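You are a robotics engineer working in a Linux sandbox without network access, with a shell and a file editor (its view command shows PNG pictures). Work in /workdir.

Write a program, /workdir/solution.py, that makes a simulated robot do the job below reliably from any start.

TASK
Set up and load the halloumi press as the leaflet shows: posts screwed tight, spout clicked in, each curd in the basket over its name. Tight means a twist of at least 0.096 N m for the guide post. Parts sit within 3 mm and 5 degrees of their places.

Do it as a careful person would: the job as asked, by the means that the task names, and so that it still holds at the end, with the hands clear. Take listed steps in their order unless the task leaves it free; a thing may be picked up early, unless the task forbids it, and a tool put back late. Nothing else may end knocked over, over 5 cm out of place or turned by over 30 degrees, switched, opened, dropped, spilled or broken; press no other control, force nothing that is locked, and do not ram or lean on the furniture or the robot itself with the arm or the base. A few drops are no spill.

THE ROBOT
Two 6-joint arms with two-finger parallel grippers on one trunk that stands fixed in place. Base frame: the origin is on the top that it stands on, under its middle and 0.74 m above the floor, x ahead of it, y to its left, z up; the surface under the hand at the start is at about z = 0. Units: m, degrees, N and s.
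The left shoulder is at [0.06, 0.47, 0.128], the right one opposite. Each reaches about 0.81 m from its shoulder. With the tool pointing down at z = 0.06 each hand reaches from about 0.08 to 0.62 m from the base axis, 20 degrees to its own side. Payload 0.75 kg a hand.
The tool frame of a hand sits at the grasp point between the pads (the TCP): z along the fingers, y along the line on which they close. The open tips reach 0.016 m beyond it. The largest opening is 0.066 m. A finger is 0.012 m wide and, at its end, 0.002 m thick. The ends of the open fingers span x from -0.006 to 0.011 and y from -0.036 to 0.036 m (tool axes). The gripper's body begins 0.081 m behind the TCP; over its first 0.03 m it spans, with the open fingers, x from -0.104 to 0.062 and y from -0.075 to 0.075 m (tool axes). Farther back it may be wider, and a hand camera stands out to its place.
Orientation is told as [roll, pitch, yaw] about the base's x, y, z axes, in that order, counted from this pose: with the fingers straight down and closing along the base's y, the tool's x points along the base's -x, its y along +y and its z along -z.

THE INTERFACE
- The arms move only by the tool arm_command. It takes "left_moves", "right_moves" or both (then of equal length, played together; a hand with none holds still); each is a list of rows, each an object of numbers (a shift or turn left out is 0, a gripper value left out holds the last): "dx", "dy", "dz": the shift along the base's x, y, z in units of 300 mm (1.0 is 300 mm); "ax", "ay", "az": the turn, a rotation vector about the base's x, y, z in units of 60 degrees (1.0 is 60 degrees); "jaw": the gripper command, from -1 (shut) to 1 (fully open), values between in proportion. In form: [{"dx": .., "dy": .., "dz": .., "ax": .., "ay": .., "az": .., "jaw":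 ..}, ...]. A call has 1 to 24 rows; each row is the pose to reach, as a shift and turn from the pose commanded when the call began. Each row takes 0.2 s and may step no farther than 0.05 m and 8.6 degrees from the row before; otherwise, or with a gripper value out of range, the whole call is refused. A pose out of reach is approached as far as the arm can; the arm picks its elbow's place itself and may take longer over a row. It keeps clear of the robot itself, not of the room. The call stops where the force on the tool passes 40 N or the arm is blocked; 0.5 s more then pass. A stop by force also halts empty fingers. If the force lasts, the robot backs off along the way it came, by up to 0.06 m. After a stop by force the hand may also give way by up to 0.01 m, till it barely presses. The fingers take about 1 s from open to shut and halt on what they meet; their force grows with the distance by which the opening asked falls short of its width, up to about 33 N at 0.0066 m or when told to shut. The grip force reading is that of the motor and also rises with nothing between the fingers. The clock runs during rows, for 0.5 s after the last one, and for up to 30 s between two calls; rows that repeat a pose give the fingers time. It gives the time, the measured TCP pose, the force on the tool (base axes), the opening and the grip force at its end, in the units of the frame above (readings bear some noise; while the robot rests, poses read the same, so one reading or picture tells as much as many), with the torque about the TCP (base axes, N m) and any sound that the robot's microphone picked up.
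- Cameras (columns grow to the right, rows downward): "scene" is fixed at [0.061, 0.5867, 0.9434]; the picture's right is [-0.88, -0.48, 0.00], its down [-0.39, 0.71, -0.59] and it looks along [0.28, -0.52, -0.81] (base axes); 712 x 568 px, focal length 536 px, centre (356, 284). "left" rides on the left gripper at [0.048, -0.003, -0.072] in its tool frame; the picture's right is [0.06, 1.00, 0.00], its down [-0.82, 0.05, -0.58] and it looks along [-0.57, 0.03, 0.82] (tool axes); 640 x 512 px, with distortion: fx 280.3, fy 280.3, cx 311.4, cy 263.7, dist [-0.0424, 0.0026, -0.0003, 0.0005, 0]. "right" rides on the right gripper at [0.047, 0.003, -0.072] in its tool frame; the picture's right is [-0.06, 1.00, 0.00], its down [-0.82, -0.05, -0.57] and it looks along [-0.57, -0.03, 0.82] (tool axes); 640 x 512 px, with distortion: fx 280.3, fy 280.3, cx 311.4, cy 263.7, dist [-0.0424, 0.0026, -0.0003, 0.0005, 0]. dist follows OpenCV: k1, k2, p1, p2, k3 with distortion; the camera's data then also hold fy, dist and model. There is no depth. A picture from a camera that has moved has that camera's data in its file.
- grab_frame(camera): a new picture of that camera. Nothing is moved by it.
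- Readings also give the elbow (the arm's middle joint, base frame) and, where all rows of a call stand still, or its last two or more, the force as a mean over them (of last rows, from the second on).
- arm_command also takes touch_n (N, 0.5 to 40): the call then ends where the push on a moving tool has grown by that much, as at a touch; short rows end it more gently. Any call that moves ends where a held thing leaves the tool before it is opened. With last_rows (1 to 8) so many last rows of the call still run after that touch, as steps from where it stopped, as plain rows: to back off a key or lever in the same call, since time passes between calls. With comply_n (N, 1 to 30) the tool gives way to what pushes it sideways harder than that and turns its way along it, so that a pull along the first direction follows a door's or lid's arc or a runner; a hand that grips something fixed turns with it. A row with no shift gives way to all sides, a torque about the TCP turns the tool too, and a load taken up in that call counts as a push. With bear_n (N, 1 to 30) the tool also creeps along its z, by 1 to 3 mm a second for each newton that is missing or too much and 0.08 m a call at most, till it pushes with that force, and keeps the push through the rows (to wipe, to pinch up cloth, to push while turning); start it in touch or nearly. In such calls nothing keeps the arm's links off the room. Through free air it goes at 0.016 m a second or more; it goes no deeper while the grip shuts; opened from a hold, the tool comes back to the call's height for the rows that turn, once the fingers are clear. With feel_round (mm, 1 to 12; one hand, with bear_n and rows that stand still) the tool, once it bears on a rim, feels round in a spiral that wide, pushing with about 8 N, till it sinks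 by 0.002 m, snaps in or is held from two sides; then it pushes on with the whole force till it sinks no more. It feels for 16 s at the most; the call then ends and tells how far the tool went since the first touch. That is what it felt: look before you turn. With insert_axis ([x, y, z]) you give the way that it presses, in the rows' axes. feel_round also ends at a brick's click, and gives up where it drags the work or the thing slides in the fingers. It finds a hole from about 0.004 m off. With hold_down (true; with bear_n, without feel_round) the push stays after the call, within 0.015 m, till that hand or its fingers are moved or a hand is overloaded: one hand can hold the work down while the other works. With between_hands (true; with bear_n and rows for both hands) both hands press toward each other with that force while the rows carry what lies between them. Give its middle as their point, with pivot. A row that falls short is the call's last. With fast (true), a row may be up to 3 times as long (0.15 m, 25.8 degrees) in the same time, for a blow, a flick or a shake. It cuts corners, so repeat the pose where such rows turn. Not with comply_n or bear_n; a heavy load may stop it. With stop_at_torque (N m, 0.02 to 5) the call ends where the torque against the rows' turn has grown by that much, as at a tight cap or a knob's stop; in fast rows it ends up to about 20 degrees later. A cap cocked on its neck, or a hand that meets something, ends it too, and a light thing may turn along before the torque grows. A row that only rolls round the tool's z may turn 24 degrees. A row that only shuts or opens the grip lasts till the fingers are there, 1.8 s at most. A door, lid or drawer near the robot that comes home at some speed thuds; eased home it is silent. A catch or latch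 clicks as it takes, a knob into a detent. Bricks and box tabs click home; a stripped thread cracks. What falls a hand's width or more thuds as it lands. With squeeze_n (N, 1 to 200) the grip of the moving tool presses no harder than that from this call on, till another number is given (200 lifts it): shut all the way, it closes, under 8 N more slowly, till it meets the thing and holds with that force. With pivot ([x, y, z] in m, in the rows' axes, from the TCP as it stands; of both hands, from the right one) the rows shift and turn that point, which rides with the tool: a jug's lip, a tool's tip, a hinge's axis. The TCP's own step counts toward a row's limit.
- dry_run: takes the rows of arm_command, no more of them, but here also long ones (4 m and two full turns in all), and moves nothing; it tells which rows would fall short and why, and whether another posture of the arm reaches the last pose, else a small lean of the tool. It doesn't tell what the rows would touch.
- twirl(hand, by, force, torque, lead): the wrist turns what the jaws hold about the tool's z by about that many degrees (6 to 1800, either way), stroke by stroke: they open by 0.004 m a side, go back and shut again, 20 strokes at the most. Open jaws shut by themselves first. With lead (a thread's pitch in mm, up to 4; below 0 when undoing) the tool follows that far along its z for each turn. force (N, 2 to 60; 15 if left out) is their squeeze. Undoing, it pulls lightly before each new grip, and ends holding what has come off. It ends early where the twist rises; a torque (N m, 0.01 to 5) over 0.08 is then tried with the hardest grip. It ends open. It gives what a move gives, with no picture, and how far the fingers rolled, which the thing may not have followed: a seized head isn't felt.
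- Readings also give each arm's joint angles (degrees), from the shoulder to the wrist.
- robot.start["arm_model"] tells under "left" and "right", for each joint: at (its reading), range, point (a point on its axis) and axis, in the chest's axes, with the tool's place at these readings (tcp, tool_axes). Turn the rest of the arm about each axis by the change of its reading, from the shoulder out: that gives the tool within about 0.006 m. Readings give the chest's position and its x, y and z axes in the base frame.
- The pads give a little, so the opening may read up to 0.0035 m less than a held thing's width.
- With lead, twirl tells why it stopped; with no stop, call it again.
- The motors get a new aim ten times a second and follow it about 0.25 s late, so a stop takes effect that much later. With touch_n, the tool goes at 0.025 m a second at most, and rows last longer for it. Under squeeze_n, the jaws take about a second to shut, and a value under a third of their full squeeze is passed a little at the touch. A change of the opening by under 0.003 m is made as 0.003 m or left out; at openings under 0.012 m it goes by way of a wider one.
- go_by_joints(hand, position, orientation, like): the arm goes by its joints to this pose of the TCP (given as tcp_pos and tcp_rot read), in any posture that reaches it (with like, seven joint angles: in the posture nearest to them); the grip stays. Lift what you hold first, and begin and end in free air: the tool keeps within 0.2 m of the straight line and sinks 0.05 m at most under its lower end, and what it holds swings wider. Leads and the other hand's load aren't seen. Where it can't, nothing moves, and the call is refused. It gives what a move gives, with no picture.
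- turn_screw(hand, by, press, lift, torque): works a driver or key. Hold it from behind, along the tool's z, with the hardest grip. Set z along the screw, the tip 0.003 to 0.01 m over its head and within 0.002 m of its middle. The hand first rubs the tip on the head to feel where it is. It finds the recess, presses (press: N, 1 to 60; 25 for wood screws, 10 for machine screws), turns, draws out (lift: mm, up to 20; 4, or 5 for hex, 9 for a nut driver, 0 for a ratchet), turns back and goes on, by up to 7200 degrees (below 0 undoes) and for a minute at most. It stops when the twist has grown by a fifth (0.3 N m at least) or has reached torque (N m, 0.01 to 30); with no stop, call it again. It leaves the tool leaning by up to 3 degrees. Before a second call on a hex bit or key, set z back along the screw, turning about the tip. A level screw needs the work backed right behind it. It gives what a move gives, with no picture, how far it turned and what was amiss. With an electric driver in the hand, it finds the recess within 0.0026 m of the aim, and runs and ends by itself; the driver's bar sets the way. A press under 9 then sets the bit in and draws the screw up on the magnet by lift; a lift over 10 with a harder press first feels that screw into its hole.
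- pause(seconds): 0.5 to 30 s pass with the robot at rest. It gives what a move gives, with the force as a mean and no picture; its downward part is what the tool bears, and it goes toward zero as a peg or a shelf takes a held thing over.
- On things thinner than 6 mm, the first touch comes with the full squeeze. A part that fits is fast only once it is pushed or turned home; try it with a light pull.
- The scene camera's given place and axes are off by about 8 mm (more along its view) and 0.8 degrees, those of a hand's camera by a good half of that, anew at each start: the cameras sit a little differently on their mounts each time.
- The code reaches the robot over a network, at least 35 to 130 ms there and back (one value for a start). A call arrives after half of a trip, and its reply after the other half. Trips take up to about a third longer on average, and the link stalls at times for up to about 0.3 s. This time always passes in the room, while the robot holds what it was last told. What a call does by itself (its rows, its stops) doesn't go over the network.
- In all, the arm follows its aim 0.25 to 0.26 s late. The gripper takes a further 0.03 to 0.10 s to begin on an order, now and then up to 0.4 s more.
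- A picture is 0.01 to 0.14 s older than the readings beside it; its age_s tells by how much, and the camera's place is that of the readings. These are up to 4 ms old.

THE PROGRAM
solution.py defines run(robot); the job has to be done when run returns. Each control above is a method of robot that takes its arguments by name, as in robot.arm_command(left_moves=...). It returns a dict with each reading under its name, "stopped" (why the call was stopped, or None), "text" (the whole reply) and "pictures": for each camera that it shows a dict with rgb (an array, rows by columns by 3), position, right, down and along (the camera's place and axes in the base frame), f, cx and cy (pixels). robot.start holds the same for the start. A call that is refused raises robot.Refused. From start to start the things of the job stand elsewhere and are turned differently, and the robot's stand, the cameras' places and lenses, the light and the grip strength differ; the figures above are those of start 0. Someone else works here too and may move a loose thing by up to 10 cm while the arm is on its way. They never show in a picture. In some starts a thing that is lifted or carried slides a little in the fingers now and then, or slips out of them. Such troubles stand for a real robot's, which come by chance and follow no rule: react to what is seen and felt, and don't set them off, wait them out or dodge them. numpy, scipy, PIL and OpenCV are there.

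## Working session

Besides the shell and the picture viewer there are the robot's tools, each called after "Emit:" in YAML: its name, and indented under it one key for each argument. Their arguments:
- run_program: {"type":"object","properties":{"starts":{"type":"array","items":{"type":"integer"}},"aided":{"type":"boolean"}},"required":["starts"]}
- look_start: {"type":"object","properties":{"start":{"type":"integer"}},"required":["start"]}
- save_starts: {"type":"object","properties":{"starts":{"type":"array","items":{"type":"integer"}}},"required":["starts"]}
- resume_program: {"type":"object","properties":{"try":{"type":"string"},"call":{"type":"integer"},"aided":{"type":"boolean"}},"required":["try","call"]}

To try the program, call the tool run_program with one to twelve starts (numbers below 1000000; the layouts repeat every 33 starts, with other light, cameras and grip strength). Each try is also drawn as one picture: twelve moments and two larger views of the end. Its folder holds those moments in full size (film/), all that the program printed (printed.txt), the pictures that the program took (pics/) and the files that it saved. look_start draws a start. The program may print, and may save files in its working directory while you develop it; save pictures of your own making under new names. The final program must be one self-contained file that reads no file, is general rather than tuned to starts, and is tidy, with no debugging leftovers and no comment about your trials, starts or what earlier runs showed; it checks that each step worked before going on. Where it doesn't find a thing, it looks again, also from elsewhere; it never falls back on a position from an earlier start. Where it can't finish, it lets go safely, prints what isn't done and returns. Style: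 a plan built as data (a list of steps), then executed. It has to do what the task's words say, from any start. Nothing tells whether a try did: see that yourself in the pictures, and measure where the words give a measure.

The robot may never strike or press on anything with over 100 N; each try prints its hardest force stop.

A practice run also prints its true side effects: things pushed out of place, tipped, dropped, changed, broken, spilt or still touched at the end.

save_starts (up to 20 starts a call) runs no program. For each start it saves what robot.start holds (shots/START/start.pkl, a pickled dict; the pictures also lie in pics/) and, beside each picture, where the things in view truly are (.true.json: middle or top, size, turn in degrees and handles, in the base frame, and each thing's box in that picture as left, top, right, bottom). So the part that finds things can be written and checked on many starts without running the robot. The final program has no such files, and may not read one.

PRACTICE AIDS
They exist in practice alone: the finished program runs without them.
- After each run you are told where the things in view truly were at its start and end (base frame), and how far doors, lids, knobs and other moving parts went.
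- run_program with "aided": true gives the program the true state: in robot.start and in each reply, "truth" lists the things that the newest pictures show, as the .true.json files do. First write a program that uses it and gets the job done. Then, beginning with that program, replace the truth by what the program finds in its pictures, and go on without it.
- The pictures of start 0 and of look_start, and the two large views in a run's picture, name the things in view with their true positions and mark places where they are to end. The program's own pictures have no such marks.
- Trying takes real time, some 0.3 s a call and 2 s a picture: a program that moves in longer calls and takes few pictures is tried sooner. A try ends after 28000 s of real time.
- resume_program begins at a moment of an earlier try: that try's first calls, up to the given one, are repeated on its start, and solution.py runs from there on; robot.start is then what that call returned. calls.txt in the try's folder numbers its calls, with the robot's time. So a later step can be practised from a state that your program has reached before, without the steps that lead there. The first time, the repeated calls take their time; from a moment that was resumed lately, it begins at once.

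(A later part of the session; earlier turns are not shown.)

```bash
cd /workdir && cat src/a_base.py src/b_shapes.py
```

```text
"""Sets up and loads the halloumi press in the order of its leaflet.

The arms first calibrate themselves from their own pictures. Every part has a
mesh model that is fitted to the edges in those pictures: on the table, in the
fingers and in its place. The job is a list of steps, each one checked by sight.
"""
import contextlib
import copy
import functools
import itertools
import re
from dataclasses import dataclass, replace

import cv2
import numpy as np
from scipy import sparse
from scipy.spatial import cKDTree
from scipy.spatial.transform import Rotation

MM = 0.001
DEG = np.pi / 180
UP = np.array([0.0, 0.0, 1.0])
HANDS = ("left", "right")
SIDE = {"left": 1, "right": -1}


class Trouble(Exception):
    """Something did not go as it should, and may be tried again."""


class Defeat(Exception):
    """The job can't be finished."""


# ---------------------------------------------------------------- rigid poses

def turn(vector):
    return Rotation.from_rotvec(vector).as_matrix()


def turn_of(matrix):
    return Rotation.from_matrix(matrix).as_rotvec()


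def spinner(axis):
    """A function that gives the rotations about this axis by an angle or an array of them."""
    cross = np.cross(np.eye(3), axis)
    return lambda a: np.eye(3) + np.multiply.outer(np.sin(a), cross) + np.multiply.outer(1 - np.cos(a), cross @ cross)


about_x, about_y, about_z = map(spinner, np.eye(3))


def pose(position=(0, 0, 0), rotation=np.eye(3)):
    T = np.zeros((*np.broadcast_shapes(np.shape(position)[:-1], rotation.shape[:-2]), 4, 4))
    T[..., :3, :3], T[..., :3, 3], T[..., 3, 3] = rotation, position, 1
    return T


def inverse(T):
    return pose(-T[:3, :3].T @ T[:3, 3], T[:3, :3].T)


def apply(T, points):
    """The points as the pose, or each of several poses, puts them."""
    return np.asarray(points) @ T[..., :3, :3].swapaxes(-1, -2) + (T[:3, 3] if T.ndim == 2 else T[..., None, :3, 3])


def shifted(T, shift):
    return pose(T[..., :3, 3] + shift, T[..., :3, :3])


def nudged(T, twist):
    """T shifted by twist[:3] and turned about its own origin by twist[3:]."""
    return pose(T[:3, 3] + twist[:3], turn(twist[3:]) @ orthonormal(T[:3, :3]))


def twist_between(A, B):
    return np.r_[B[:3, 3] - A[:3, 3], turn_of(B[:3, :3] @ A[:3, :3].T)]


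def norm(v):
    return np.linalg.norm(v, axis=-1)


def unit(v):
    return v / np.maximum(norm(v), 1e-12)[..., None]


def orthonormal(matrix):
    u, _, v = np.linalg.svd(matrix)
    return u @ v


def heading(T):
    return np.arctan2(T[1, 0], T[0, 0])


def lean(T):
    return np.arccos(np.clip(T[..., 2, 2], -1, 1))


def tool_axes(yaw, tilt=0.0):
    """Fingers down, then tilted by tilt toward the compass direction yaw."""
    return about_z(yaw) @ about_y(np.pi - tilt)


# ----------------------------------------------------------------- kinematics

LINKS = np.array([[0, 0, 0], [0, 0, 0], [0.05955, 0, 0.3], [0, 0, 0.2], [0, 0, 0.1], [0, 0, 0.1047]])
TCP_BEYOND_ROLL = 0.095
JOINT_LOW = np.array([-120, -95, 29, -130, 18, -166]) * DEG
JOINT_HIGH = np.array([120, 66, 165, 130, 120, 166]) * DEG


def forward(shoulder, q):
    """The tool pose, and each joint's point and axis, for one set of angles or many."""
    R, p, points, axes = about_z(0 * q[..., 0]), shoulder, [], []
    for i, link in enumerate(LINKS):
        bends = i in (1, 2, 4)
        p = p + R @ link
        points.append(p)
        axes.append(R[..., 1 if bends else 2])
        R = R @ (about_y if bends else about_z)(q[..., i])
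    return pose(p + R[..., 2] * TCP_BEYOND_ROLL, R), np.stack(points, -2), np.stack(axes, -2)


def backward(shoulder, T, least_elbow=0.0):
    """Joint angles with the elbow up and the wrist unflipped. Out of reach, the hand falls short."""
    wrist = T[..., :3, 3] - T[..., :3, 2] * (LINKS[5, 2] + TCP_BEYOND_ROLL) - shoulder
    upper, fore, crook = norm(LINKS[2]), LINKS[3, 2] + LINKS[4, 2], np.arctan2(LINKS[2, 0], LINKS[2, 2])
    bend = np.arccos(np.clip((norm(wrist) ** 2 - upper ** 2 - fore ** 2) / (2 * upper * fore), -1, 1))
    bend = np.maximum(bend, least_elbow - crook)
    waist = np.arctan2(wrist[..., 1], wrist[..., 0])
    lift = (np.arctan2(norm(wrist[..., :2]), wrist[..., 2]) - crook
            - np.arctan2(fore * np.sin(bend), upper + fore * np.cos(bend)))
    W = (about_z(waist) @ about_y(lift + bend + crook)).swapaxes(-1, -2) @ T[..., :3, :3]
    return np.stack([waist, lift, bend + crook, np.arctan2(W[..., 1, 2], W[..., 0, 2]),
                     lean(W), np.arctan2(W[..., 2, 1], -W[..., 2, 0])], -1)


def within_limits(q, grace=0.0):
    return bool(((JOINT_LOW - grace < q) & (q < JOINT_HIGH + grace)).all())


# --------------------------------------------------------------------- shapes
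# A shape is a list of lofts: stacks of closed rings of points, in millimetres.

def lathe(profile, x=0.0, y=0.0, sides=32):
    """A round body from (radius, height) pairs, bottom first and up the outside."""
    a = np.arange(sides) * 2 * np.pi / sides
    return np.array([np.c_[x + r * np.cos(a), y + r * np.sin(a), np.full(sides, z)] for r, z in profile])


def solid(*rings):
    """A convex body between anticlockwise rings, closed at both ends."""
    rings = np.array(rings, float)
    ends = [np.broadcast_to(ring.mean(0), ring.shape) for ring in (rings[0], rings[-1])]
    return np.array([ends[0], *rings, ends[1]])


def prism(outline, z0, z1):
    return solid(*[[(x, y, z) for x, y in outline] for z in (z0, z1)])


def box(x0, x1, y0, y1, z0, z1, chamfer=0):
    levels = [(chamfer, z0), (0, z0 + chamfer), (0, z1 - chamfer), (chamfer, z1)] if chamfer else [(0, z0), (0, z1)]
    return solid(*[[(x0 + c, y0 + c, z), (x1 - c, y0 + c, z), (x1 - c, y1 - c, z), (x0 + c, y1 - c, z)]
                   for c, z in levels])


def hoop(inner, outer, z0, z1, x=0.0, y=0.0):
    return lathe([(outer, z0), (outer, z1), (inner, z1), (inner, z0)], x, y, 24)


def mirrored(loft):
    return loft[:, ::-1] * [1, -1, 1]


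class Shape:
    """Triangles (what it hides), edge samples (what it looks like) and skin points (what it touches).
    The true edges may stray from the samples by its roughness."""

    def __init__(self, lofts, step=2.0, grain=3.0, rough=0.15):
        self.lofts = [rings.reshape(-1, 3) * MM for rings in lofts]
        triangles, edges = [], []
        for rings in lofts:
            ahead = np.roll(rings, -1, 1)
            a, b, c, d = rings[:-1], ahead[:-1], ahead[1:], rings[1:]
            normal = unit(np.cross(c - a, d - b))
            triangles += [np.stack([a, b, c], 2), np.stack([a, c, d], 2)]
            padded = np.concatenate([-normal[:1], normal, -normal[-1:]])
            edges.append(np.stack([rings, ahead, padded[:-1], padded[1:]], 2).reshape(-1, 4, 3))
            walls = slice(int(np.ptp(rings[0], axis=0).max() == 0),
                          len(a) - int(np.ptp(rings[-1], axis=0).max() == 0))
            edges.append(np.stack([a, d, np.roll(normal, 1, 1), normal], 2)[walls].reshape(-1, 4, 3))
        triangles = np.concatenate([t.reshape(-1, 3, 3) for t in triangles])
        area = norm(np.cross(triangles[:, 1] - triangles[:, 0], triangles[:, 2] - triangles[:, 0])) / 2
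        self.triangles = triangles[area > 1e-6] * MM

        edges = np.concatenate(edges)
        count = np.ceil(norm(edges[:, 1] - edges[:, 0]) / step).astype(int)
        share = np.concatenate([(np.arange(n) + 0.5) / max(n, 1) for n in count])[:, None]
        edges = np.repeat(edges, count, 0)
        self.points = (edges[:, 0] * (1 - share) + edges[:, 1] * share) * MM
        self.tangents = unit(edges[:, 1] - edges[:, 0])
        self.normals = edges[:, 2:]
        self.crease = (self.normals[:, 0] * self.normals[:, 1]).sum(1) < 0.7
        self.rough = np.full(len(edges), rough * MM)

        rng = np.random.default_rng(0)
        chosen = rng.choice(len(area), int(6 * area.sum() / grain ** 2), p=area / area.sum())
        skin = np.einsum("nk,nkd->nd", rng.dirichlet([1, 1, 1], len(chosen)), triangles[chosen])
        skin = np.vstack([self.points[self.crease] / MM, skin])
        self.skin = skin[np.unique(np.floor(skin / grain), axis=0, return_index=True)[1]] * MM
        corners = self.triangles.reshape(-1, 3)
        self.centre = (corners.min(0) + corners.max(0)) / 2
        self.radius = norm(corners - self.centre).max()


# The board's frame: origin on the table under the middle of its top, x away from the names.
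DECK = 86
FRONT = -50
DECK_HALF = np.array([50, 180]) * MM
RING_Y = (99, 33, -33, -99)
NAME_Y = {99: 99, 33: 42}
STUD_Y = 157
STUD_TOP = 95.5
CUP_SEAT = (-105, 0, 8.7)
CRADLE_SEAT = (FRONT - 0.6, 0, 66.5)
PEG_Y = 66
PEG_TOP = 55
BEAM_TOP = 16
POST_LENGTH, POST_WIDTH = 125, 18
CURD_HEIGHT = 44
BASKET_FLOOR = 3.7
FOLLOWER_HEIGHT = 30
SLATE_TOP = 5.3

SPOUT_FLOOR = prism([(0, -11.8), (21.5, -11.8), (49.7, -7), (49.7, 7), (21.5, 11.8), (0, 11.8)], 0, 2.5)
SPOUT_WALLS = [box(0, 21.5, 9.3, 11.8, 2.5, 16), prism([(21.5, 9.3), (49.7, 4.3), (49.7, 7), (21.5, 11.9)], 2.5, 10.7)]
BOARD_SIDES = [box(-60, 60, 130, 160, 0, 61, 1.5), box(-70, FRONT, 13, 16.4, 66.5, 71.5),
               lathe([(3.7, DECK), (3.7, STUD_TOP), (0, STUD_TOP)], 0, STUD_Y, 16)]
SHAPES = {
    "board": Shape([box(FRONT, -FRONT, -180, 180, 61, DECK, 2), box(-139, -39.5, -34, 34, 0, 7.5),
                    box(-39.5, -8.5, -130, 130, 0, 7), box(-70, FRONT, -16.4, 16.4, 59, 66.5),
                    hoop(24.1, 28.1, 7.5, 13.5, CUP_SEAT[0]), *[hoop(27, 31.7, DECK, 91, 0, y) for y in RING_Y],
                    *BOARD_SIDES, *map(mirrored, BOARD_SIDES)], step=3),
    "beam": Shape([box(-18, 18, -176, 176, 0, BEAM_TOP, 0.6),
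                   *[lathe([(10, BEAM_TOP), (10, BEAM_TOP - 0.5)], 0, y, 24) for y in (-STUD_Y, STUD_Y)],
                   *[lathe([(6, BEAM_TOP), (6, 50), (3.7, PEG_TOP), (0, PEG_TOP)], 0, y, 16)
                     for y in (-PEG_Y, PEG_Y)]]),
    "post": Shape([lathe([(0, 0), (15.5, 0), (15.5, 12), (9, 12), (9, 115), (6, POST_LENGTH), (0, POST_LENGTH)])]),
    "cup": Shape([lathe([(0, 0), (22.8, 0), (26.2, 46), (23, 46), (20.7, 5), (20, 3.6), (18.6, 3), (0, 3)])],
                 rough=0.3),
    "spout": Shape([SPOUT_FLOOR, *SPOUT_WALLS, *map(mirrored, SPOUT_WALLS)], step=1.5, grain=2),
    "basket": Shape([lathe([(0, 0), (24.9, 0), (29, 35.8), (26.1, 35.8), (22.9, 6), (22.2, 4.4), (20.7, BASKET_FLOOR),
                            (0, BASKET_FLOOR)])], rough=0.6),
    "curd": Shape([lathe([(0, 0), (18, 0), (19.4, 0.4), (20.4, 1.4), (20.9, 2.8), (24.3, 41.5), (24, 42.8),
                          (23.1, 43.7), (21.8, CURD_HEIGHT), (0, CURD_HEIGHT)])]),
    "follower": Shape([lathe([(0, 0), (22.65, 0), (23.45, 0.8), (23.45, 7.2), (22.65, 8), (8.8, 8), (8.8, 29.5),
                              (8.3, FOLLOWER_HEIGHT), (0, FOLLOWER_HEIGHT)])]),
    "weight": Shape([lathe([(6.5, 0), (24.8, 0), (24.8, 29.8), (6.5, 29.8), (6.5, 0)])]),
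    "leaflet": Shape([solid([(0, -210, 4), (3, -210, 4), (3, 210, 4), (0, 210, 4)],
                            [(148, -210, 266), (151, -210, 266), (151, 210, 266), (148, 210, 266)]),
                      box(3, 160, -210, 210, 0, 4)], step=6, grain=6),
    "slate": Shape([box(-165, 165, -33.6, 33.6, 0, SLATE_TOP)], step=4, grain=4),
}

# The robot's own bases and pole; one finger in the tool's axes, its gripping face at y = 0; the gripper's body.
FIXTURES = Shape([*[lathe([(103, 0), (103, 170), (0, 170)], 60, y) for y in (-470, 470)],
                  lathe([(58, 0), (58, 45), (40, 45), (40, 110), (30, 110), (30, 700), (0, 700)], -18)],
                 step=5, grain=5)
FINGER_BLADE = solid([(-28, 5, -56), (22, 5, -56), (22, 28.5, -56), (-28, 28.5, -56)],
                     [(-25, 4, -42), (21.5, 4, -42), (21.5, 28, -42), (-25, 28, -42)],
                     [(-2, 0, 15.4), (7, 0, 17.9), (7, 2, 17.9), (-2, 2, 15.4)])
FINGER_ROOT = box(-20, 27, 7, 29, -76, -42)
FINGERS = {1: Shape([FINGER_BLADE, FINGER_ROOT], step=4, grain=5),
           -1: Shape([mirrored(FINGER_BLADE), mirrored(FINGER_ROOT)], step=4, grain=5)}
GRIPPER_BODY = Shape([box(-22, 22, -76, 76, -100, -76), box(-108, -30, -25, 25, -130, -81),
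                      box(26, 64, -9, 9, -93, -70), lathe([(0, -220), (48, -220), (48, -135), (32, -104)], sides=12)],
                     step=8, grain=12)
```

```bash
cd /workdir && cat src/c_sight.py
```

```text
# ------------------------------------------------------- pictures and fitting

OPPONENT = np.array([[0.3, 0.5, 0.2], [1.2, -1.2, 0.0], [0.5, 0.5, -1.0]], np.float32)
TINT = np.array([[0.3, 0.5, 0.2], [1, -1, 0], [0, 1, -1]], np.float32)
NEAR_PLANE = 0.01


@dataclass(eq=False)
class Thing:
    kind: str
    pose: np.ndarray
    flavour: str = ""
    placed: bool = False
    lost: bool = False

    @property
    def shape(self):
        return SHAPES[self.kind]

    @property
    def centre(self):
        return apply(self.pose, self.shape.centre)

    @property
    def marks(self):
        """A few points spread over it."""
        return apply(self.pose, self.shape.skin[::40])

    @property
    def turns(self):
        """Whether a turn about the upright changes its look."""
        return self.kind in ("beam", "spout") or abs(self.pose[2, 2]) < 0.7

    @property
    def tipped(self):
        return bool(lean(self.pose) > 30 * DEG)


class Assembly:
    """The edges and triangles of things that move as one, in the frame of the first."""

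    def __init__(self, things):
        parts = [(thing.shape, inverse(things[0].pose) @ thing.pose) for thing in things]
        self.points = np.concatenate([apply(T, shape.points) for shape, T in parts])
        self.triangles = np.concatenate([apply(T, shape.triangles) for shape, T in parts])
        self.tangents = np.concatenate([shape.tangents @ T[:3, :3].T for shape, T in parts])
        self.normals = np.concatenate([shape.normals @ T[:3, :3].T for shape, T in parts])
        self.crease = np.concatenate([shape.crease for shape, _ in parts])
        self.rough = np.concatenate([shape.rough for shape, _ in parts])
        self.centre = things[0].shape.centre
        self.radius = norm(self.points - self.centre).max()


class View:
    """One picture of a hand's camera. Its place follows the arm's present calibration."""

    def __init__(self, arm, picture, told_pose):
        self.arm, self.told_pose, self.opening, self.rgb = arm, told_pose, arm.opening, picture["rgb"]
        self.focal = np.array([picture["f"], picture.get("fy", picture["f"])])
        self.centre = np.array([picture["cx"], picture["cy"]])
        self.dist = np.array(picture.get("dist", np.zeros(5)), float)
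        self.size = np.array(self.rgb.shape[1::-1])
        self.colour = cv2.GaussianBlur(self.rgb.astype(np.float32), (0, 0), 0.6) @ OPPONENT.T
        self.locate()

    def locate(self):
        self.reading = backward(self.arm.told_shoulder, self.told_pose @ inverse(self.arm.told_mount))
        self.stand_at(self.arm.tool_at(self.reading + self.arm.offsets))

    def stand_at(self, tool):
        self.tool, self.pose = tool, tool @ self.arm.mount
        self.eye = self.pose[:3, 3]

    def project(self, points):
        local = (points - self.eye) @ self.pose[:3, :3]
        flat = local[..., :2] / np.maximum(local[..., 2:], 1e-3)
        x, y = np.moveaxis(flat.clip(-2.2, 2.2), -1, 0)
        r = x * x + y * y
        k1, k2, p1, p2, k3 = self.dist
        gain = 1 + r * (k1 + r * (k2 + r * k3))
        return np.stack([x * gain + 2 * p1 * x * y + p2 * (r + 2 * x * x),
                         y * gain + 2 * p2 * x * y + p1 * (r + 2 * y * y)], -1) * self.focal + self.centre

    def undistort(self, pixels):
        K = np.array([[self.focal[0], 0, self.centre[0]], [0, self.focal[1], self.centre[1]], [0, 0, 1]])
        return cv2.undistortPoints(np.asarray(pixels, float).reshape(-1, 1, 2), K, self.dist)[:, 0]

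    def inside(self, pixels, border=4):
        return ((pixels > border) & (pixels < self.size - 1 - border)).all(-1)

    def sample(self, pixels, image=None):
        image = self.colour if image is None else image
        return cv2.remap(image, pixels.astype(np.float32), None, cv2.INTER_LINEAR, borderMode=cv2.BORDER_REPLICATE)

    def finger_poses(self):
        return {side: self.tool @ pose((0, side * self.opening / 2, 0)) for side in FINGERS}

    def clear_mask(self):
        """1 where the fingers don't cover the picture."""
        mask = np.ones(self.rgb.shape[:2], np.uint8)
        for side, T in self.finger_poses().items():
            for loft in FINGERS[side].lofts:
                cv2.fillConvexPoly(mask, cv2.convexHull(self.project(apply(T, loft)).astype(np.int32)), 0)
        return cv2.erode(mask, np.ones((7, 7), np.uint8))

    def shows(self, points):
        """The pixels of a grid of points, and whether each lies in the picture, clear of the fingers."""
        pixels = self.project(points)
        ahead = (points - self.eye) @ self.pose[:3, 2] > NEAR_PLANE
        return pixels, ahead & self.inside(pixels) & (self.sample(pixels, self.clear_mask()) > 0)

    def tint(self, pixels):
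        """Lightness, redness and yellowness, against those of the table top."""
        return np.log(self.sample(pixels, self.rgb).astype(np.float32) + 10) @ TINT.T - self.arm.table_tint

    def hidden(self, points, bodies):
        """Which points lie behind one of the bodies, given as (shape, pose)."""
        rays = points - self.eye
        reach = norm(rays)
        rays = rays / reach[:, None]
        hidden = np.zeros(len(points), bool)
        for shape, T in bodies:
            middle = apply(T, shape.centre) - self.eye
            along = (rays @ middle).clip(0, reach)
            near = np.flatnonzero(norm(middle - rays * along[:, None]) < shape.radius)
            if len(near):
                corners = apply(T, shape.triangles) - self.eye
                sides = np.cross(corners, np.roll(corners, -1, 1))
                volume = (sides[:, 0] * corners[:, 2]).sum(1)
                sides, volume = sides[volume < 0], volume[volume < 0]
                share = (rays[near] @ sides.reshape(-1, 3).T).reshape(len(near), -1, 3)
                hit = (share <= 0).all(2) & (share.sum(2) * (reach[near, None] - MM) < volume)
                hidden[near] |= hit.any(1)
        return hidden

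    def outline(self, shape, T, others=(), most=400):
        """Indices of the shape's edge samples that this picture should show."""
        facing = np.einsum("nkd,nd->nk", shape.normals, apply(inverse(T), self.eye) - shape.points) > 0
        index = np.flatnonzero((facing[:, 0] != facing[:, 1]) | (shape.crease & facing.any(1)))
        points = apply(T, shape.points[index])
        index = index[self.inside(self.project(points)) & ((points - self.eye) @ self.pose[:3, 2] > NEAR_PLANE)]
        index = index[::1 + len(index) // (2 * most)]
        bodies = [(shape, T), *[(FINGERS[s], F) for s, F in self.finger_poses().items()],
                  *[(other.shape, other.pose) for other in others]]
        return index[~self.hidden(apply(T, shape.points[index]), bodies)]

    def across(self, points, tangents):
        """Pixels of edge samples, the edges' normals there, and pixels moved along these per metre."""
        pixels = self.project(points)
        slopes = np.stack([self.project(points + 1e-4 * axis) - pixels for axis in np.eye(3)], -1) / 1e-4
        normals = unit(np.einsum("nkd,nd->nk", slopes, tangents))[:, ::-1] * [1, -1]
        return pixels, normals, np.einsum("nk,nkd->nd", normals, slopes)

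    def edge_strength(self, pixels, normals, reach):
        """Edge contrast, in 0..1, at half-pixel steps from -reach to reach across each edge."""
        steps = np.arange(-2 * reach - 2, 2 * reach + 3) / 2
        line = pixels[:, None] + normals[:, None] * steps[:, None]
        along = normals[:, None, ::-1] * [1.2, -1.2]
        profile = (self.sample(line - along) + self.sample(line) + self.sample(line + along)) / 3
        slope = norm(profile[:, 3:-1] - profile[:, 1:-3]) / (profile[:, 2:-2, 0] + 30)
        return slope / (slope + 0.06)

    def find_edges(self, pixels, normals, reach):
        """The offset of the nearest clear edge across each sample, and its contrast."""
        strength = self.edge_strength(pixels, normals, reach)
        left, mid, right = strength[:, :-2], strength[:, 1:-1], strength[:, 2:]
        offsets = np.arange(1 - 2 * reach, 2 * reach) / 2
        merit = ((mid >= left) & (mid > right)) * mid ** 2 * np.exp(-(offsets / reach) ** 2)
        pick = np.arange(len(pixels)), merit.argmax(1)
        fine = (left - right)[pick] / np.minimum(4 * (left - 2 * mid + right)[pick], -1e-6)
        return offsets[pick[1]] + fine.clip(-0.25, 0.25), mid[pick] * (merit[pick] > 0)


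def lattice(play, radius, most=6000):
    """Evenly spaced twists from minus to plus each column of play, and the step between them at that radius."""
    sizes, step = norm(play[:3].T) + radius * norm(play[3:].T), 0.8 * MM
    while np.prod(2 * np.rint(sizes / step) + 1) > most:
        step *= 1.1
    steps = [np.arange(-n, n + 1) / max(n, 1) for n in np.rint(sizes / step)]
    return np.stack(np.meshgrid(*steps), -1).reshape(-1, 6) @ play.T, step


def search(shape, T, views, play, others):
    """The nudge of T, within the play, that lays the most edges on edges in the pictures."""
    twists, step = lattice(play, 0.6 * shape.radius)
    scores = np.zeros(len(twists))
    for view in views:
        index = view.outline(shape, T, others, 120)
        if len(index) < 10:
            continue
        points = apply(T, shape.points[index])
        pixels, normals, slopes = view.across(points, shape.tangents[index] @ T[:3, :3].T)
        moves = twists @ np.c_[slopes, np.cross(points - T[:3, 3], slopes)].T
        reach = int(min(np.abs(moves).max(), 60)) + 2
        width = 1 + 2 * int(np.median(norm(slopes) * (step / 2 + shape.rough[index])))
        strength = cv2.blur(cv2.dilate(view.edge_strength(pixels, normals, reach), np.ones((1, width))), (width + 2, 1))
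        steps = np.rint(2 * (moves + reach)).astype(int).clip(0, 4 * reach)
        scores += strength[np.arange(len(index)), steps].sum(1)
    return nudged(T, twists[scores.argmax()])


def refine(shape, T, views, prior, doubt, others):
    """Least-squares fit of the pose to the pictures' edges, starting from T.

    The columns of doubt are the twists by which the prior pose may be off.
    Gives the pose and the share of the expected edges that were found there.
    """
    stiffness = np.linalg.inv(doubt @ doubt.T + 1e-12 * np.eye(6))
    for round_, reach in enumerate((4, 3, 2, 2)):
        if round_ % 2 == 0:
            outlines = [view.outline(shape, T, others) for view in views]
        if sum(map(len, outlines)) < 15:
            return T, 0.0
        samples = []
        for view, index in zip(views, outlines):
            if len(index):
                points = apply(T, shape.points[index])
                pixels, normals, slopes = view.across(points, shape.tangents[index] @ T[:3, :3].T)
                stray = shape.rough[index] * norm(slopes)
                samples.append((np.c_[slopes, np.cross(points - T[:3, 3], slopes)], stray,
                                *view.find_edges(pixels, normals, reach + round(np.median(stray)))))
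        rows, stray, offsets, contrast = map(np.concatenate, zip(*samples))
        step, error = np.zeros(6), twist_between(T, prior)
        for _ in range(4):
            miss = offsets - rows @ step
            weight = contrast ** 2 / (1 + 4 * stray ** 2) / (1 + (miss / (0.3 * reach + 2 * stray)) ** 2) ** 2
            step = np.linalg.solve((rows.T * weight) @ rows + stiffness,
                                   (rows.T * weight) @ offsets + stiffness @ error)
        T = nudged(T, step)
        found = float(np.mean((np.abs(miss) < np.hypot(1, 1.5 * stray)) * np.clip(contrast / 0.4, 0, 1) ** 2))
    return T, found


def best_fit(shape, T, views, doubt, plays, others):
    """The fit within the doubt round T, or one within a wider play where that comes out clearly better."""
    best = refine(shape, T, views, T, doubt, others)
    for play in plays:
        wider = refine(shape, search(shape, T, views, play, others), views, T, np.c_[doubt, play / 3], others)
        if wider[1] > best[1] + 0.04:
            best = wider
    return best


def spread_of(x=0.0, y=0.0, z=0.0, roll=0.0, pitch=0.0, yaw=0.0, axes=np.eye(3), pivot=np.zeros(3)):
    """Twists, as columns, of so many millimetres along the axes and degrees about them, round the pivot."""
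    twists = np.block([[axes, np.cross(pivot, axes.T).T], [np.zeros((3, 3)), axes]])
    return twists * np.r_[np.array([x, y, z]) * MM, np.array([roll, pitch, yaw]) * DEG]
```

```bash
cd /workdir && cat src/d_arm.py src/e_calibration.py
```

```text
# ----------------------------------------------------------------------- arms

WEIGHTS = 9.81 * np.array([0, 0, 0.86, 0, 0.51, 0.65])
COMPLIANCE = np.array([0, 0.17, 0.15, 0.6, 0.4, 0]) * DEG
FRICTION = np.array([0.27, 0.2, 0.25, 0.03, 0.08, 0.05]) * DEG
FRICTION_PER_SAG = 0.3
CREEP = np.array([0, 0, 0.75, 0, 0, 0])
WAKE_UP = np.array([0, 0, 0, 0, 0, 0.9]) * DEG
WIDEST = 0.066
LIGHT_PUSH = 4
ROW_SHIFT, ROW_TURN = 0.03, 6 * DEG
PATH_ROWS = 18


def camera_pose(picture):
    return pose(picture["position"], orthonormal(np.c_[picture["right"], picture["down"], picture["along"]]))


class Arm:
    """One arm, in true angles and poses. Its moves make up for the sag and friction of its joints."""

    def __init__(self, robot, hand):
        model, chest = robot.start["arm_model"][hand], np.array(robot.start["chest position"])
        self.robot, self.hand = robot, hand
        self.shoulder = self.told_shoulder = np.round(chest + model["point"][1], 3)
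        self.offsets, self.load, self.jaw, self.mounts_seen = np.zeros(6), 0.0, WIDEST, []
        self.friction, self.table_tint = FRICTION, np.zeros(3, np.float32)
        self.cargo, self.held, self.view, self.shunned, self.clicked = None, None, None, [], False
        self.read(robot.start)
        self.mount = self.told_mount = inverse(self.tool) @ camera_pose(robot.start["pictures"][hand])
        self.command = self.reading + self.sag(self.reading)

    def read(self, reply):
        axes = Rotation.from_euler("xyz", reply[self.hand + "_tcp_rot"], degrees=True).as_matrix() @ tool_axes(0)
        self.reading = backward(self.told_shoulder, pose(reply[self.hand + "_tcp_pos"], axes))
        self.opening = reply[self.hand + "_gripper_width"]
        self.reply = reply
        if self.cargo:
            self.cargo.pose = self.tool @ self.held

    def hold(self, thing):
        """From now on the thing's pose rides with the tool."""
        self.cargo, self.held = thing, inverse(self.tool) @ thing.pose

    @property
    def cargo_skin(self):
        return apply(self.held, self.cargo.shape.skin[::3]) if self.cargo else np.zeros((0, 3))

    @property
    def q(self):
        return self.reading + self.offsets

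    @property
    def tool(self):
        return self.tool_at(self.q)

    def tool_at(self, q):
        return forward(self.shoulder, q)[0]

    def line(self, A, B):
        """Joint angles along the straight line from A to B, or None where it leaves the arm's reach."""
        twist = twist_between(A, B)
        count = 2 + int(max(norm(twist[:3]) / 0.008, norm(twist[3:]) / (3 * DEG)))
        path = np.array([backward(self.shoulder, nudged(A, twist * share)) for share in np.linspace(0, 1, count)])
        return path if within_limits(path[1:], 5 * DEG) and np.abs(np.diff(path, axis=0)).max() < 30 * DEG else None

    @property
    def holding(self):
        return self.jaw == 0 and self.opening > 5 * MM

    @property
    def twist(self):
        """The torque on the tool about the upright, with the joints' friction."""
        return self.reply[self.hand + "_moment"][2]

    def sag(self, q):
        """By how much the command has to lead the joints so that they bear the arm and its load."""
        T, points, axes = forward(self.shoulder, q)
        levers = np.cross(axes[:, None], np.vstack([points, T[:3, 3]]) - points[:, None])[..., 2]
        return COMPLIANCE * (np.triu(levers) @ np.r_[WEIGHTS, self.load])

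    def send(self, commands, **options):
        start, rows = forward(self.shoulder, self.command)[0], []
        jump = twist_between(start, forward(self.shoulder, commands[0])[0])
        lead_in = np.linspace(self.command, commands[0], 2 + int(norm(jump[:3]) / 0.04 + norm(jump[3:]) / (8 * DEG)))
        for command in [*lead_in[1:], *commands[1:]]:
            twist = twist_between(start, forward(self.shoulder, command)[0]) / np.repeat([0.3, 60 * DEG], 3)
            rows.append(dict(zip(("dx", "dy", "dz", "ax", "ay", "az"), twist.tolist()), jaw=2 * self.jaw / WIDEST - 1))
        try:
            self.read(self.robot.arm_command(**{self.hand + "_moves": rows}, **options))
        except self.robot.Refused as refusal:
            raise Trouble(f"a move of the {self.hand} arm was refused: {refusal}")
        self.command = commands[-1]
        for sound in re.findall(r"\b(snap|click|pop)\b", self.reply["text"]):
            self.clicked = sound != "pop"
        if self.reply["stopped"] or "out of reach" in self.reply["text"]:
            self.command = self.reading + self.sag(self.reading)
            self.balk(self.reply["stopped"] or "out of reach")

    def balk(self, reason):
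        """Gives up a move. Unless that is for a lost load, later plans shun the posture."""
        if "left the tool" in reason:
            self.jaw = self.opening
        else:
            self.shunned.append(self.q)
        raise Trouble(f"the {self.hand} arm was stopped: {reason}")

    def relax(self):
        self.send([self.reading + self.sag(self.reading)] * 2)

    def drive(self, targets, free=True, relax=True):
        """One call through the targets. After a move through free air, the miss corrects the next commands."""
        start, targets, way, commands = self.reading, targets - self.offsets, np.zeros(6), []
        for q, step in zip(targets, np.diff([start, *targets], axis=0)):
            way, sag = np.where(np.abs(step) > 0.01 * DEG, np.sign(step), way), self.sag(q)
            commands.append(q + sag + way * (self.friction + FRICTION_PER_SAG * np.abs(sag)))
        rest = targets[-1] + sag
        self.send(commands + [commands[-1] + WAKE_UP, commands[-1] - WAKE_UP, rest + WAKE_UP, rest] * relax)
        if free:
            miss, slid = (targets[-1] - self.reading).clip(-DEG, DEG), np.abs(targets[-1] - start) > DEG
            self.command = self.command - 0.4 * np.maximum(np.abs(way), CREEP) * miss
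            self.friction = np.clip(self.friction + 0.1 * slid * way * miss, 0, 3 * FRICTION)

    def follow(self, path, pace=1.0, free=True):
        """Runs along a path of joint angles, easing in and out."""
        path = np.array(path)
        tools = [self.tool_at(q) for q in path]
        twists = np.array([twist_between(a, b) for a, b in zip(tools, tools[1:])])
        rows = np.maximum(norm(twists[:, :3]) / ROW_SHIFT, norm(twists[:, 3:]) / ROW_TURN)
        clock = np.r_[0, np.cumsum(rows / pace + 1e-6)]
        calls = int(clock[-1] / (PATH_ROWS - 3)) + 1
        span = clock[-1] / calls
        speeds = np.ones(int(span) + 1) if span < 2 else np.r_[0.3, 0.7, np.ones(int(span) - 1), 0.6, 0.25, 0.08]
        for call in range(calls):
            times = span * (call + np.cumsum(speeds) / speeds.sum())
            self.drive(np.array([np.interp(times, clock, joint) for joint in path.T]).T, free)

    def glide(self, T, pace=1.0, free=True):
        path = self.line(self.tool, T)
        if path is None:
            raise Trouble(f"the {self.hand} arm has no straight way there")
        self.follow(path, pace, free)

    def miss(self, T, tip):
        """The twist that would take the tool to T, with its shift measured at the tip, a point of the tool."""
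        return twist_between(self.tool @ pose(tip), T @ pose(tip))

    def inch(self, T, tip, arc, free=True):
        """A step of a few millimetres. The wrist stands in for the sticky waist and elbow where it can."""
        tool, points, axes = forward(self.shoulder, self.q)
        weights = np.repeat([1, 0.02], 3)
        slopes, miss = np.c_[np.cross(axes, apply(tool, tip) - points), axes], self.miss(T, tip)
        for moving in ([1, 3, 4, 5], [0, 1, 3, 4, 5], [1, 2, 3, 4, 5], [0, 1, 2, 3, 4, 5]):
            step = np.zeros(6)
            step[moving] = np.linalg.lstsq((slopes[moving] * weights).T, miss * weights, rcond=1e-3)[0]
            if norm((miss - step @ slopes)[3:]) < 0.75 * arc:
                break
        self.drive(self.q + step * [[0.6], [1]], free)

    def settle(self, T, tip, within=0.8 * MM, arc=1.2 * DEG):
        """Corrects the pose in free air till the tip is off by no more than that, or twice as much in height."""
        for attempt in range(12):
            miss, lenience = self.miss(T, tip), 1.2 ** max(attempt - 3, 0)
            off = norm(miss[:3] * [1, 1, 0.5])
            if off < within * lenience and norm(miss[3:]) < arc * lenience:
                return
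            if attempt >= 3 and off > 4 * MM:
                break
            if norm(miss[:3]) > 6 * MM or norm(miss[3:]) > 3 * DEG:
                self.glide(T, 0.3)
            else:
                self.inch(T, tip, arc)
        self.relax()
        self.balk("it is held up")

    def grip(self, opening, **limit):
        self.jaw = float(np.clip(opening, 0, WIDEST))
        self.send([self.command] * 3, **limit)

    def press(self, force):
        """Bears down where the tool stands, harder and harder till a click is heard, and eases off to a light push."""
        q, load = self.q, self.load
        try:
            for self.load in -np.arange(10, force + 1, 5):
                if not self.clicked:
                    self.drive(q[None], free=False)
            self.load = -LIGHT_PUSH
            self.send(np.linspace(self.command, self.reading + self.sag(self.reading), 8))
        finally:
            self.load = load

    def look(self):
        picture = self.robot.grab_frame(camera=self.hand)["pictures"][self.hand]
        told_tool = forward(self.told_shoulder, self.reading)[0]
        self.mounts_seen.append(inverse(told_tool) @ camera_pose(picture))
        self.view = View(self, picture, camera_pose(picture))
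        return self.view


# ---------------------------------------------------------------- calibration
# Joint offsets and camera mounts, by bundle adjustment of features that several pictures share.

ARM_DOUBT = np.r_[[2 * DEG] * 6, [8 * MM] * 3, [0.5 * DEG] * 3]
PICTURE_DOUBT = np.repeat([0.2 * MM, 0.03 * DEG], 3)
TABLE_DOUBT = 3 * MM


def features_of(view):
    sift = cv2.SIFT_create(1500, contrastThreshold=0.015, enable_precise_upscale=True)
    marks, looks = sift.detectAndCompute(cv2.cvtColor(view.rgb, cv2.COLOR_RGB2GRAY), view.clear_mask())
    if len(marks) < 2:
        return np.zeros((2, 2)), np.zeros((2, 128), np.float32)
    return view.undistort([mark.pt for mark in marks]), np.sqrt(looks / looks.sum(1, keepdims=True))


def matches_between(first, second):
    distance = np.sqrt(2 - 2 * (first[1] @ second[1].T).clip(0, 1))
    nearest, ranked = distance.argmin(1), np.partition(distance, 1, axis=1)
    mutual = distance.argmin(0)[nearest] == np.arange(len(nearest))
    kept = np.flatnonzero(mutual & (ranked[:, 0] < 0.8 * ranked[:, 1]))
    if len(kept) >= 15:
        rays = first[0][kept], second[0][nearest[kept]]
        agree = cv2.findEssentialMat(*rays, np.eye(3), cv2.USAC_MAGSAC, 0.999, 0.003)[1]
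        if agree is not None and agree.sum() >= 15:
            return np.c_[kept, nearest[kept]][agree[:, 0] > 0]
    return np.zeros((0, 2), int)


def feature_tracks(views):
    """For each sighting of a shared feature: the picture, the feature, and its ray in the camera's axes."""
    features = [features_of(view) for view in views]
    first = np.cumsum([0] + [len(rays) for rays, _ in features])
    stances = np.array([np.r_[view.eye + 0.2 * view.pose[:3, 2], 0.1 * view.pose[:3, 2]] for view in views])
    pairs = {tuple(sorted((i, j))) for i, stance in enumerate(stances) for j in norm(stances - stance).argsort()[1:15]}
    links = np.vstack([matches_between(features[i], features[j]) + first[[i, j]] for i, j in sorted(pairs)])
    graph = sparse.coo_matrix((np.ones(len(links)), links.T), shape=(first[-1],) * 2)
    track = sparse.csgraph.connected_components(graph, directed=False)[1]
    picture = np.repeat(np.arange(len(views)), np.diff(first))
    sightings = np.bincount(track)
    pictures = np.bincount(np.unique(np.c_[track, picture], axis=0)[:, 0])
    kept = ((sightings >= 2) & (sightings == pictures))[track]
    rays = np.vstack([rays for rays, _ in features])
    return picture[kept], np.unique(track[kept], return_inverse=True)[1], rays[kept]


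def sums_by(index, values):
    sums = np.zeros((index.max() + 1, *values.shape[1:]))
    np.add.at(sums, index, values)
    return sums


def triangulate(cameras, track, rays):
    ways = unit(np.einsum("nij,nj->ni", cameras[:, :3, :3], np.c_[rays, np.ones(len(rays))]))
    across = np.eye(3) - ways[:, :, None] * ways[:, None]
    pulls = sums_by(track, across @ cameras[:, :3, 3:])
    return np.linalg.solve(sums_by(track, across) + 1e-9 * np.eye(3), pulls)[..., 0]


def calibrate(arms, views):
    """Sets each arm's offsets and mount, with the table at z = 0. Gives the median error in pixels."""
    for arm in arms:
        seen = [twist_between(arm.told_mount, mount) for mount in arm.mounts_seen]
        arm.told_mount = nudged(arm.told_mount, np.median(seen, 0))
    for view in views:
        view.locate()
    picture, track, rays = feature_tracks(views)
    doubt = np.r_[np.tile(ARM_DOUBT, len(arms)), np.tile(PICTURE_DOUBT, len(views)), TABLE_DOUBT]
    errors, size = np.zeros(len(doubt)), 6 * len(views)
    for k, arm in enumerate(arms):
        errors[12 * k:12 * k + 12] = np.r_[arm.offsets, twist_between(arm.told_mount, arm.mount)]
    for round_, scale in enumerate([30, 20, 10, 10, 5, 5, 3, 2, 1, 1, 0.6, 0.5, 0.5, 0.5, 0.5, 0.5]):
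        cameras, chain = [], np.c_[np.zeros((size, 12 * len(arms))), np.eye(size), np.arange(size) % 6 == 2]
        for i, view in enumerate(views):
            at = 12 * arms.index(view.arm)
            tool, points, axes = forward(view.arm.told_shoulder + errors[-1] * UP, view.reading + errors[at:at + 6])
            camera = tool @ nudged(view.arm.told_mount, errors[at + 6:at + 12])
            cameras.append(nudged(camera, errors[12 * len(arms) + 6 * i:][:6]))
            chain[6 * i:6 * i + 6, at:at + 12] = np.c_[np.c_[np.cross(axes, camera[:3, 3] - points), axes].T,
                                                       np.kron(np.eye(2), tool[:3, :3])]
        cameras = np.array(cameras)[picture]
        if round_ in (0, 2, 4, 6):
            marks = triangulate(cameras, track, rays)
        reach = marks[track] - cameras[:, :3, 3]
        local = np.einsum("nji,nj->ni", cameras[:, :3, :3], reach)
        depth = local[:, 2:].clip(0.02)
        miss = (local[:, :2] / depth - rays) * views[0].focal
        weight = ((0.04 < depth) & (depth < 1.5)) / np.hypot(1, norm(miss)[:, None] / scale) / max(0.6 * scale, 0.3)
        by_mark = np.concatenate([np.broadcast_to(np.eye(2), (len(rays), 2, 2)), -(local[:, :2] / depth)[..., None]], 2)
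        by_mark = by_mark @ cameras[:, :3, :3].transpose(0, 2, 1) * (weight * views[0].focal / depth)[..., None]
        slopes = np.concatenate([-by_mark, np.cross(by_mark, reach[:, None]), by_mark], 2)
        columns = np.c_[6 * picture[:, None] + np.arange(6), size + 3 * track[:, None] + np.arange(3)]
        row_starts = np.arange(2 * len(rays) + 1) * 9
        jacobian = sparse.csr_matrix((slopes.ravel(), np.repeat(columns, 2, 0).ravel(), row_starts))
        hessian, gradient = (jacobian.T @ jacobian).tocsr(), jacobian.T @ (miss * weight).ravel()
        blocks = sums_by(track, by_mark.transpose(0, 2, 1) @ by_mark) + 100 * np.eye(3)
        if round_ >= 10:
            height = marks[:, 2]
            sure = (np.linalg.inv(blocks)[:, 2, 2] < (2 * MM) ** 2) & (np.abs(height) < (8 if round_ < 13 else 3) * MM)
            pull = sure / (MM ** 2 + height ** 2)
            blocks[:, 2, 2] += pull
            gradient[size + 2::3] += pull * height
        loose = sparse.bsr_matrix((np.linalg.inv(blocks), np.arange(len(marks)), np.arange(len(marks) + 1))).tocsr()
        coupling = hessian[:size, size:]
        reduced = (hessian[:size, :size] - coupling @ loose @ coupling.T).toarray()
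        slope = chain.T @ (gradient[:size] - coupling @ (loose @ gradient[size:])) + errors / doubt ** 2
        step = -np.linalg.solve(chain.T @ reduced @ chain + np.diag(doubt ** -2), slope)
        errors += step
        marks -= (loose @ (gradient[size:] + coupling.T @ (chain @ step))).reshape(-1, 3)
    for k, arm in enumerate(arms):
        arm.offsets, arm.mount = errors[12 * k:12 * k + 6], nudged(arm.told_mount, errors[12 * k + 6:12 * k + 12])
        arm.shoulder = arm.told_shoulder + errors[-1] * UP
    for view in views:
        view.locate()
    return float(np.median(norm(miss)))
```

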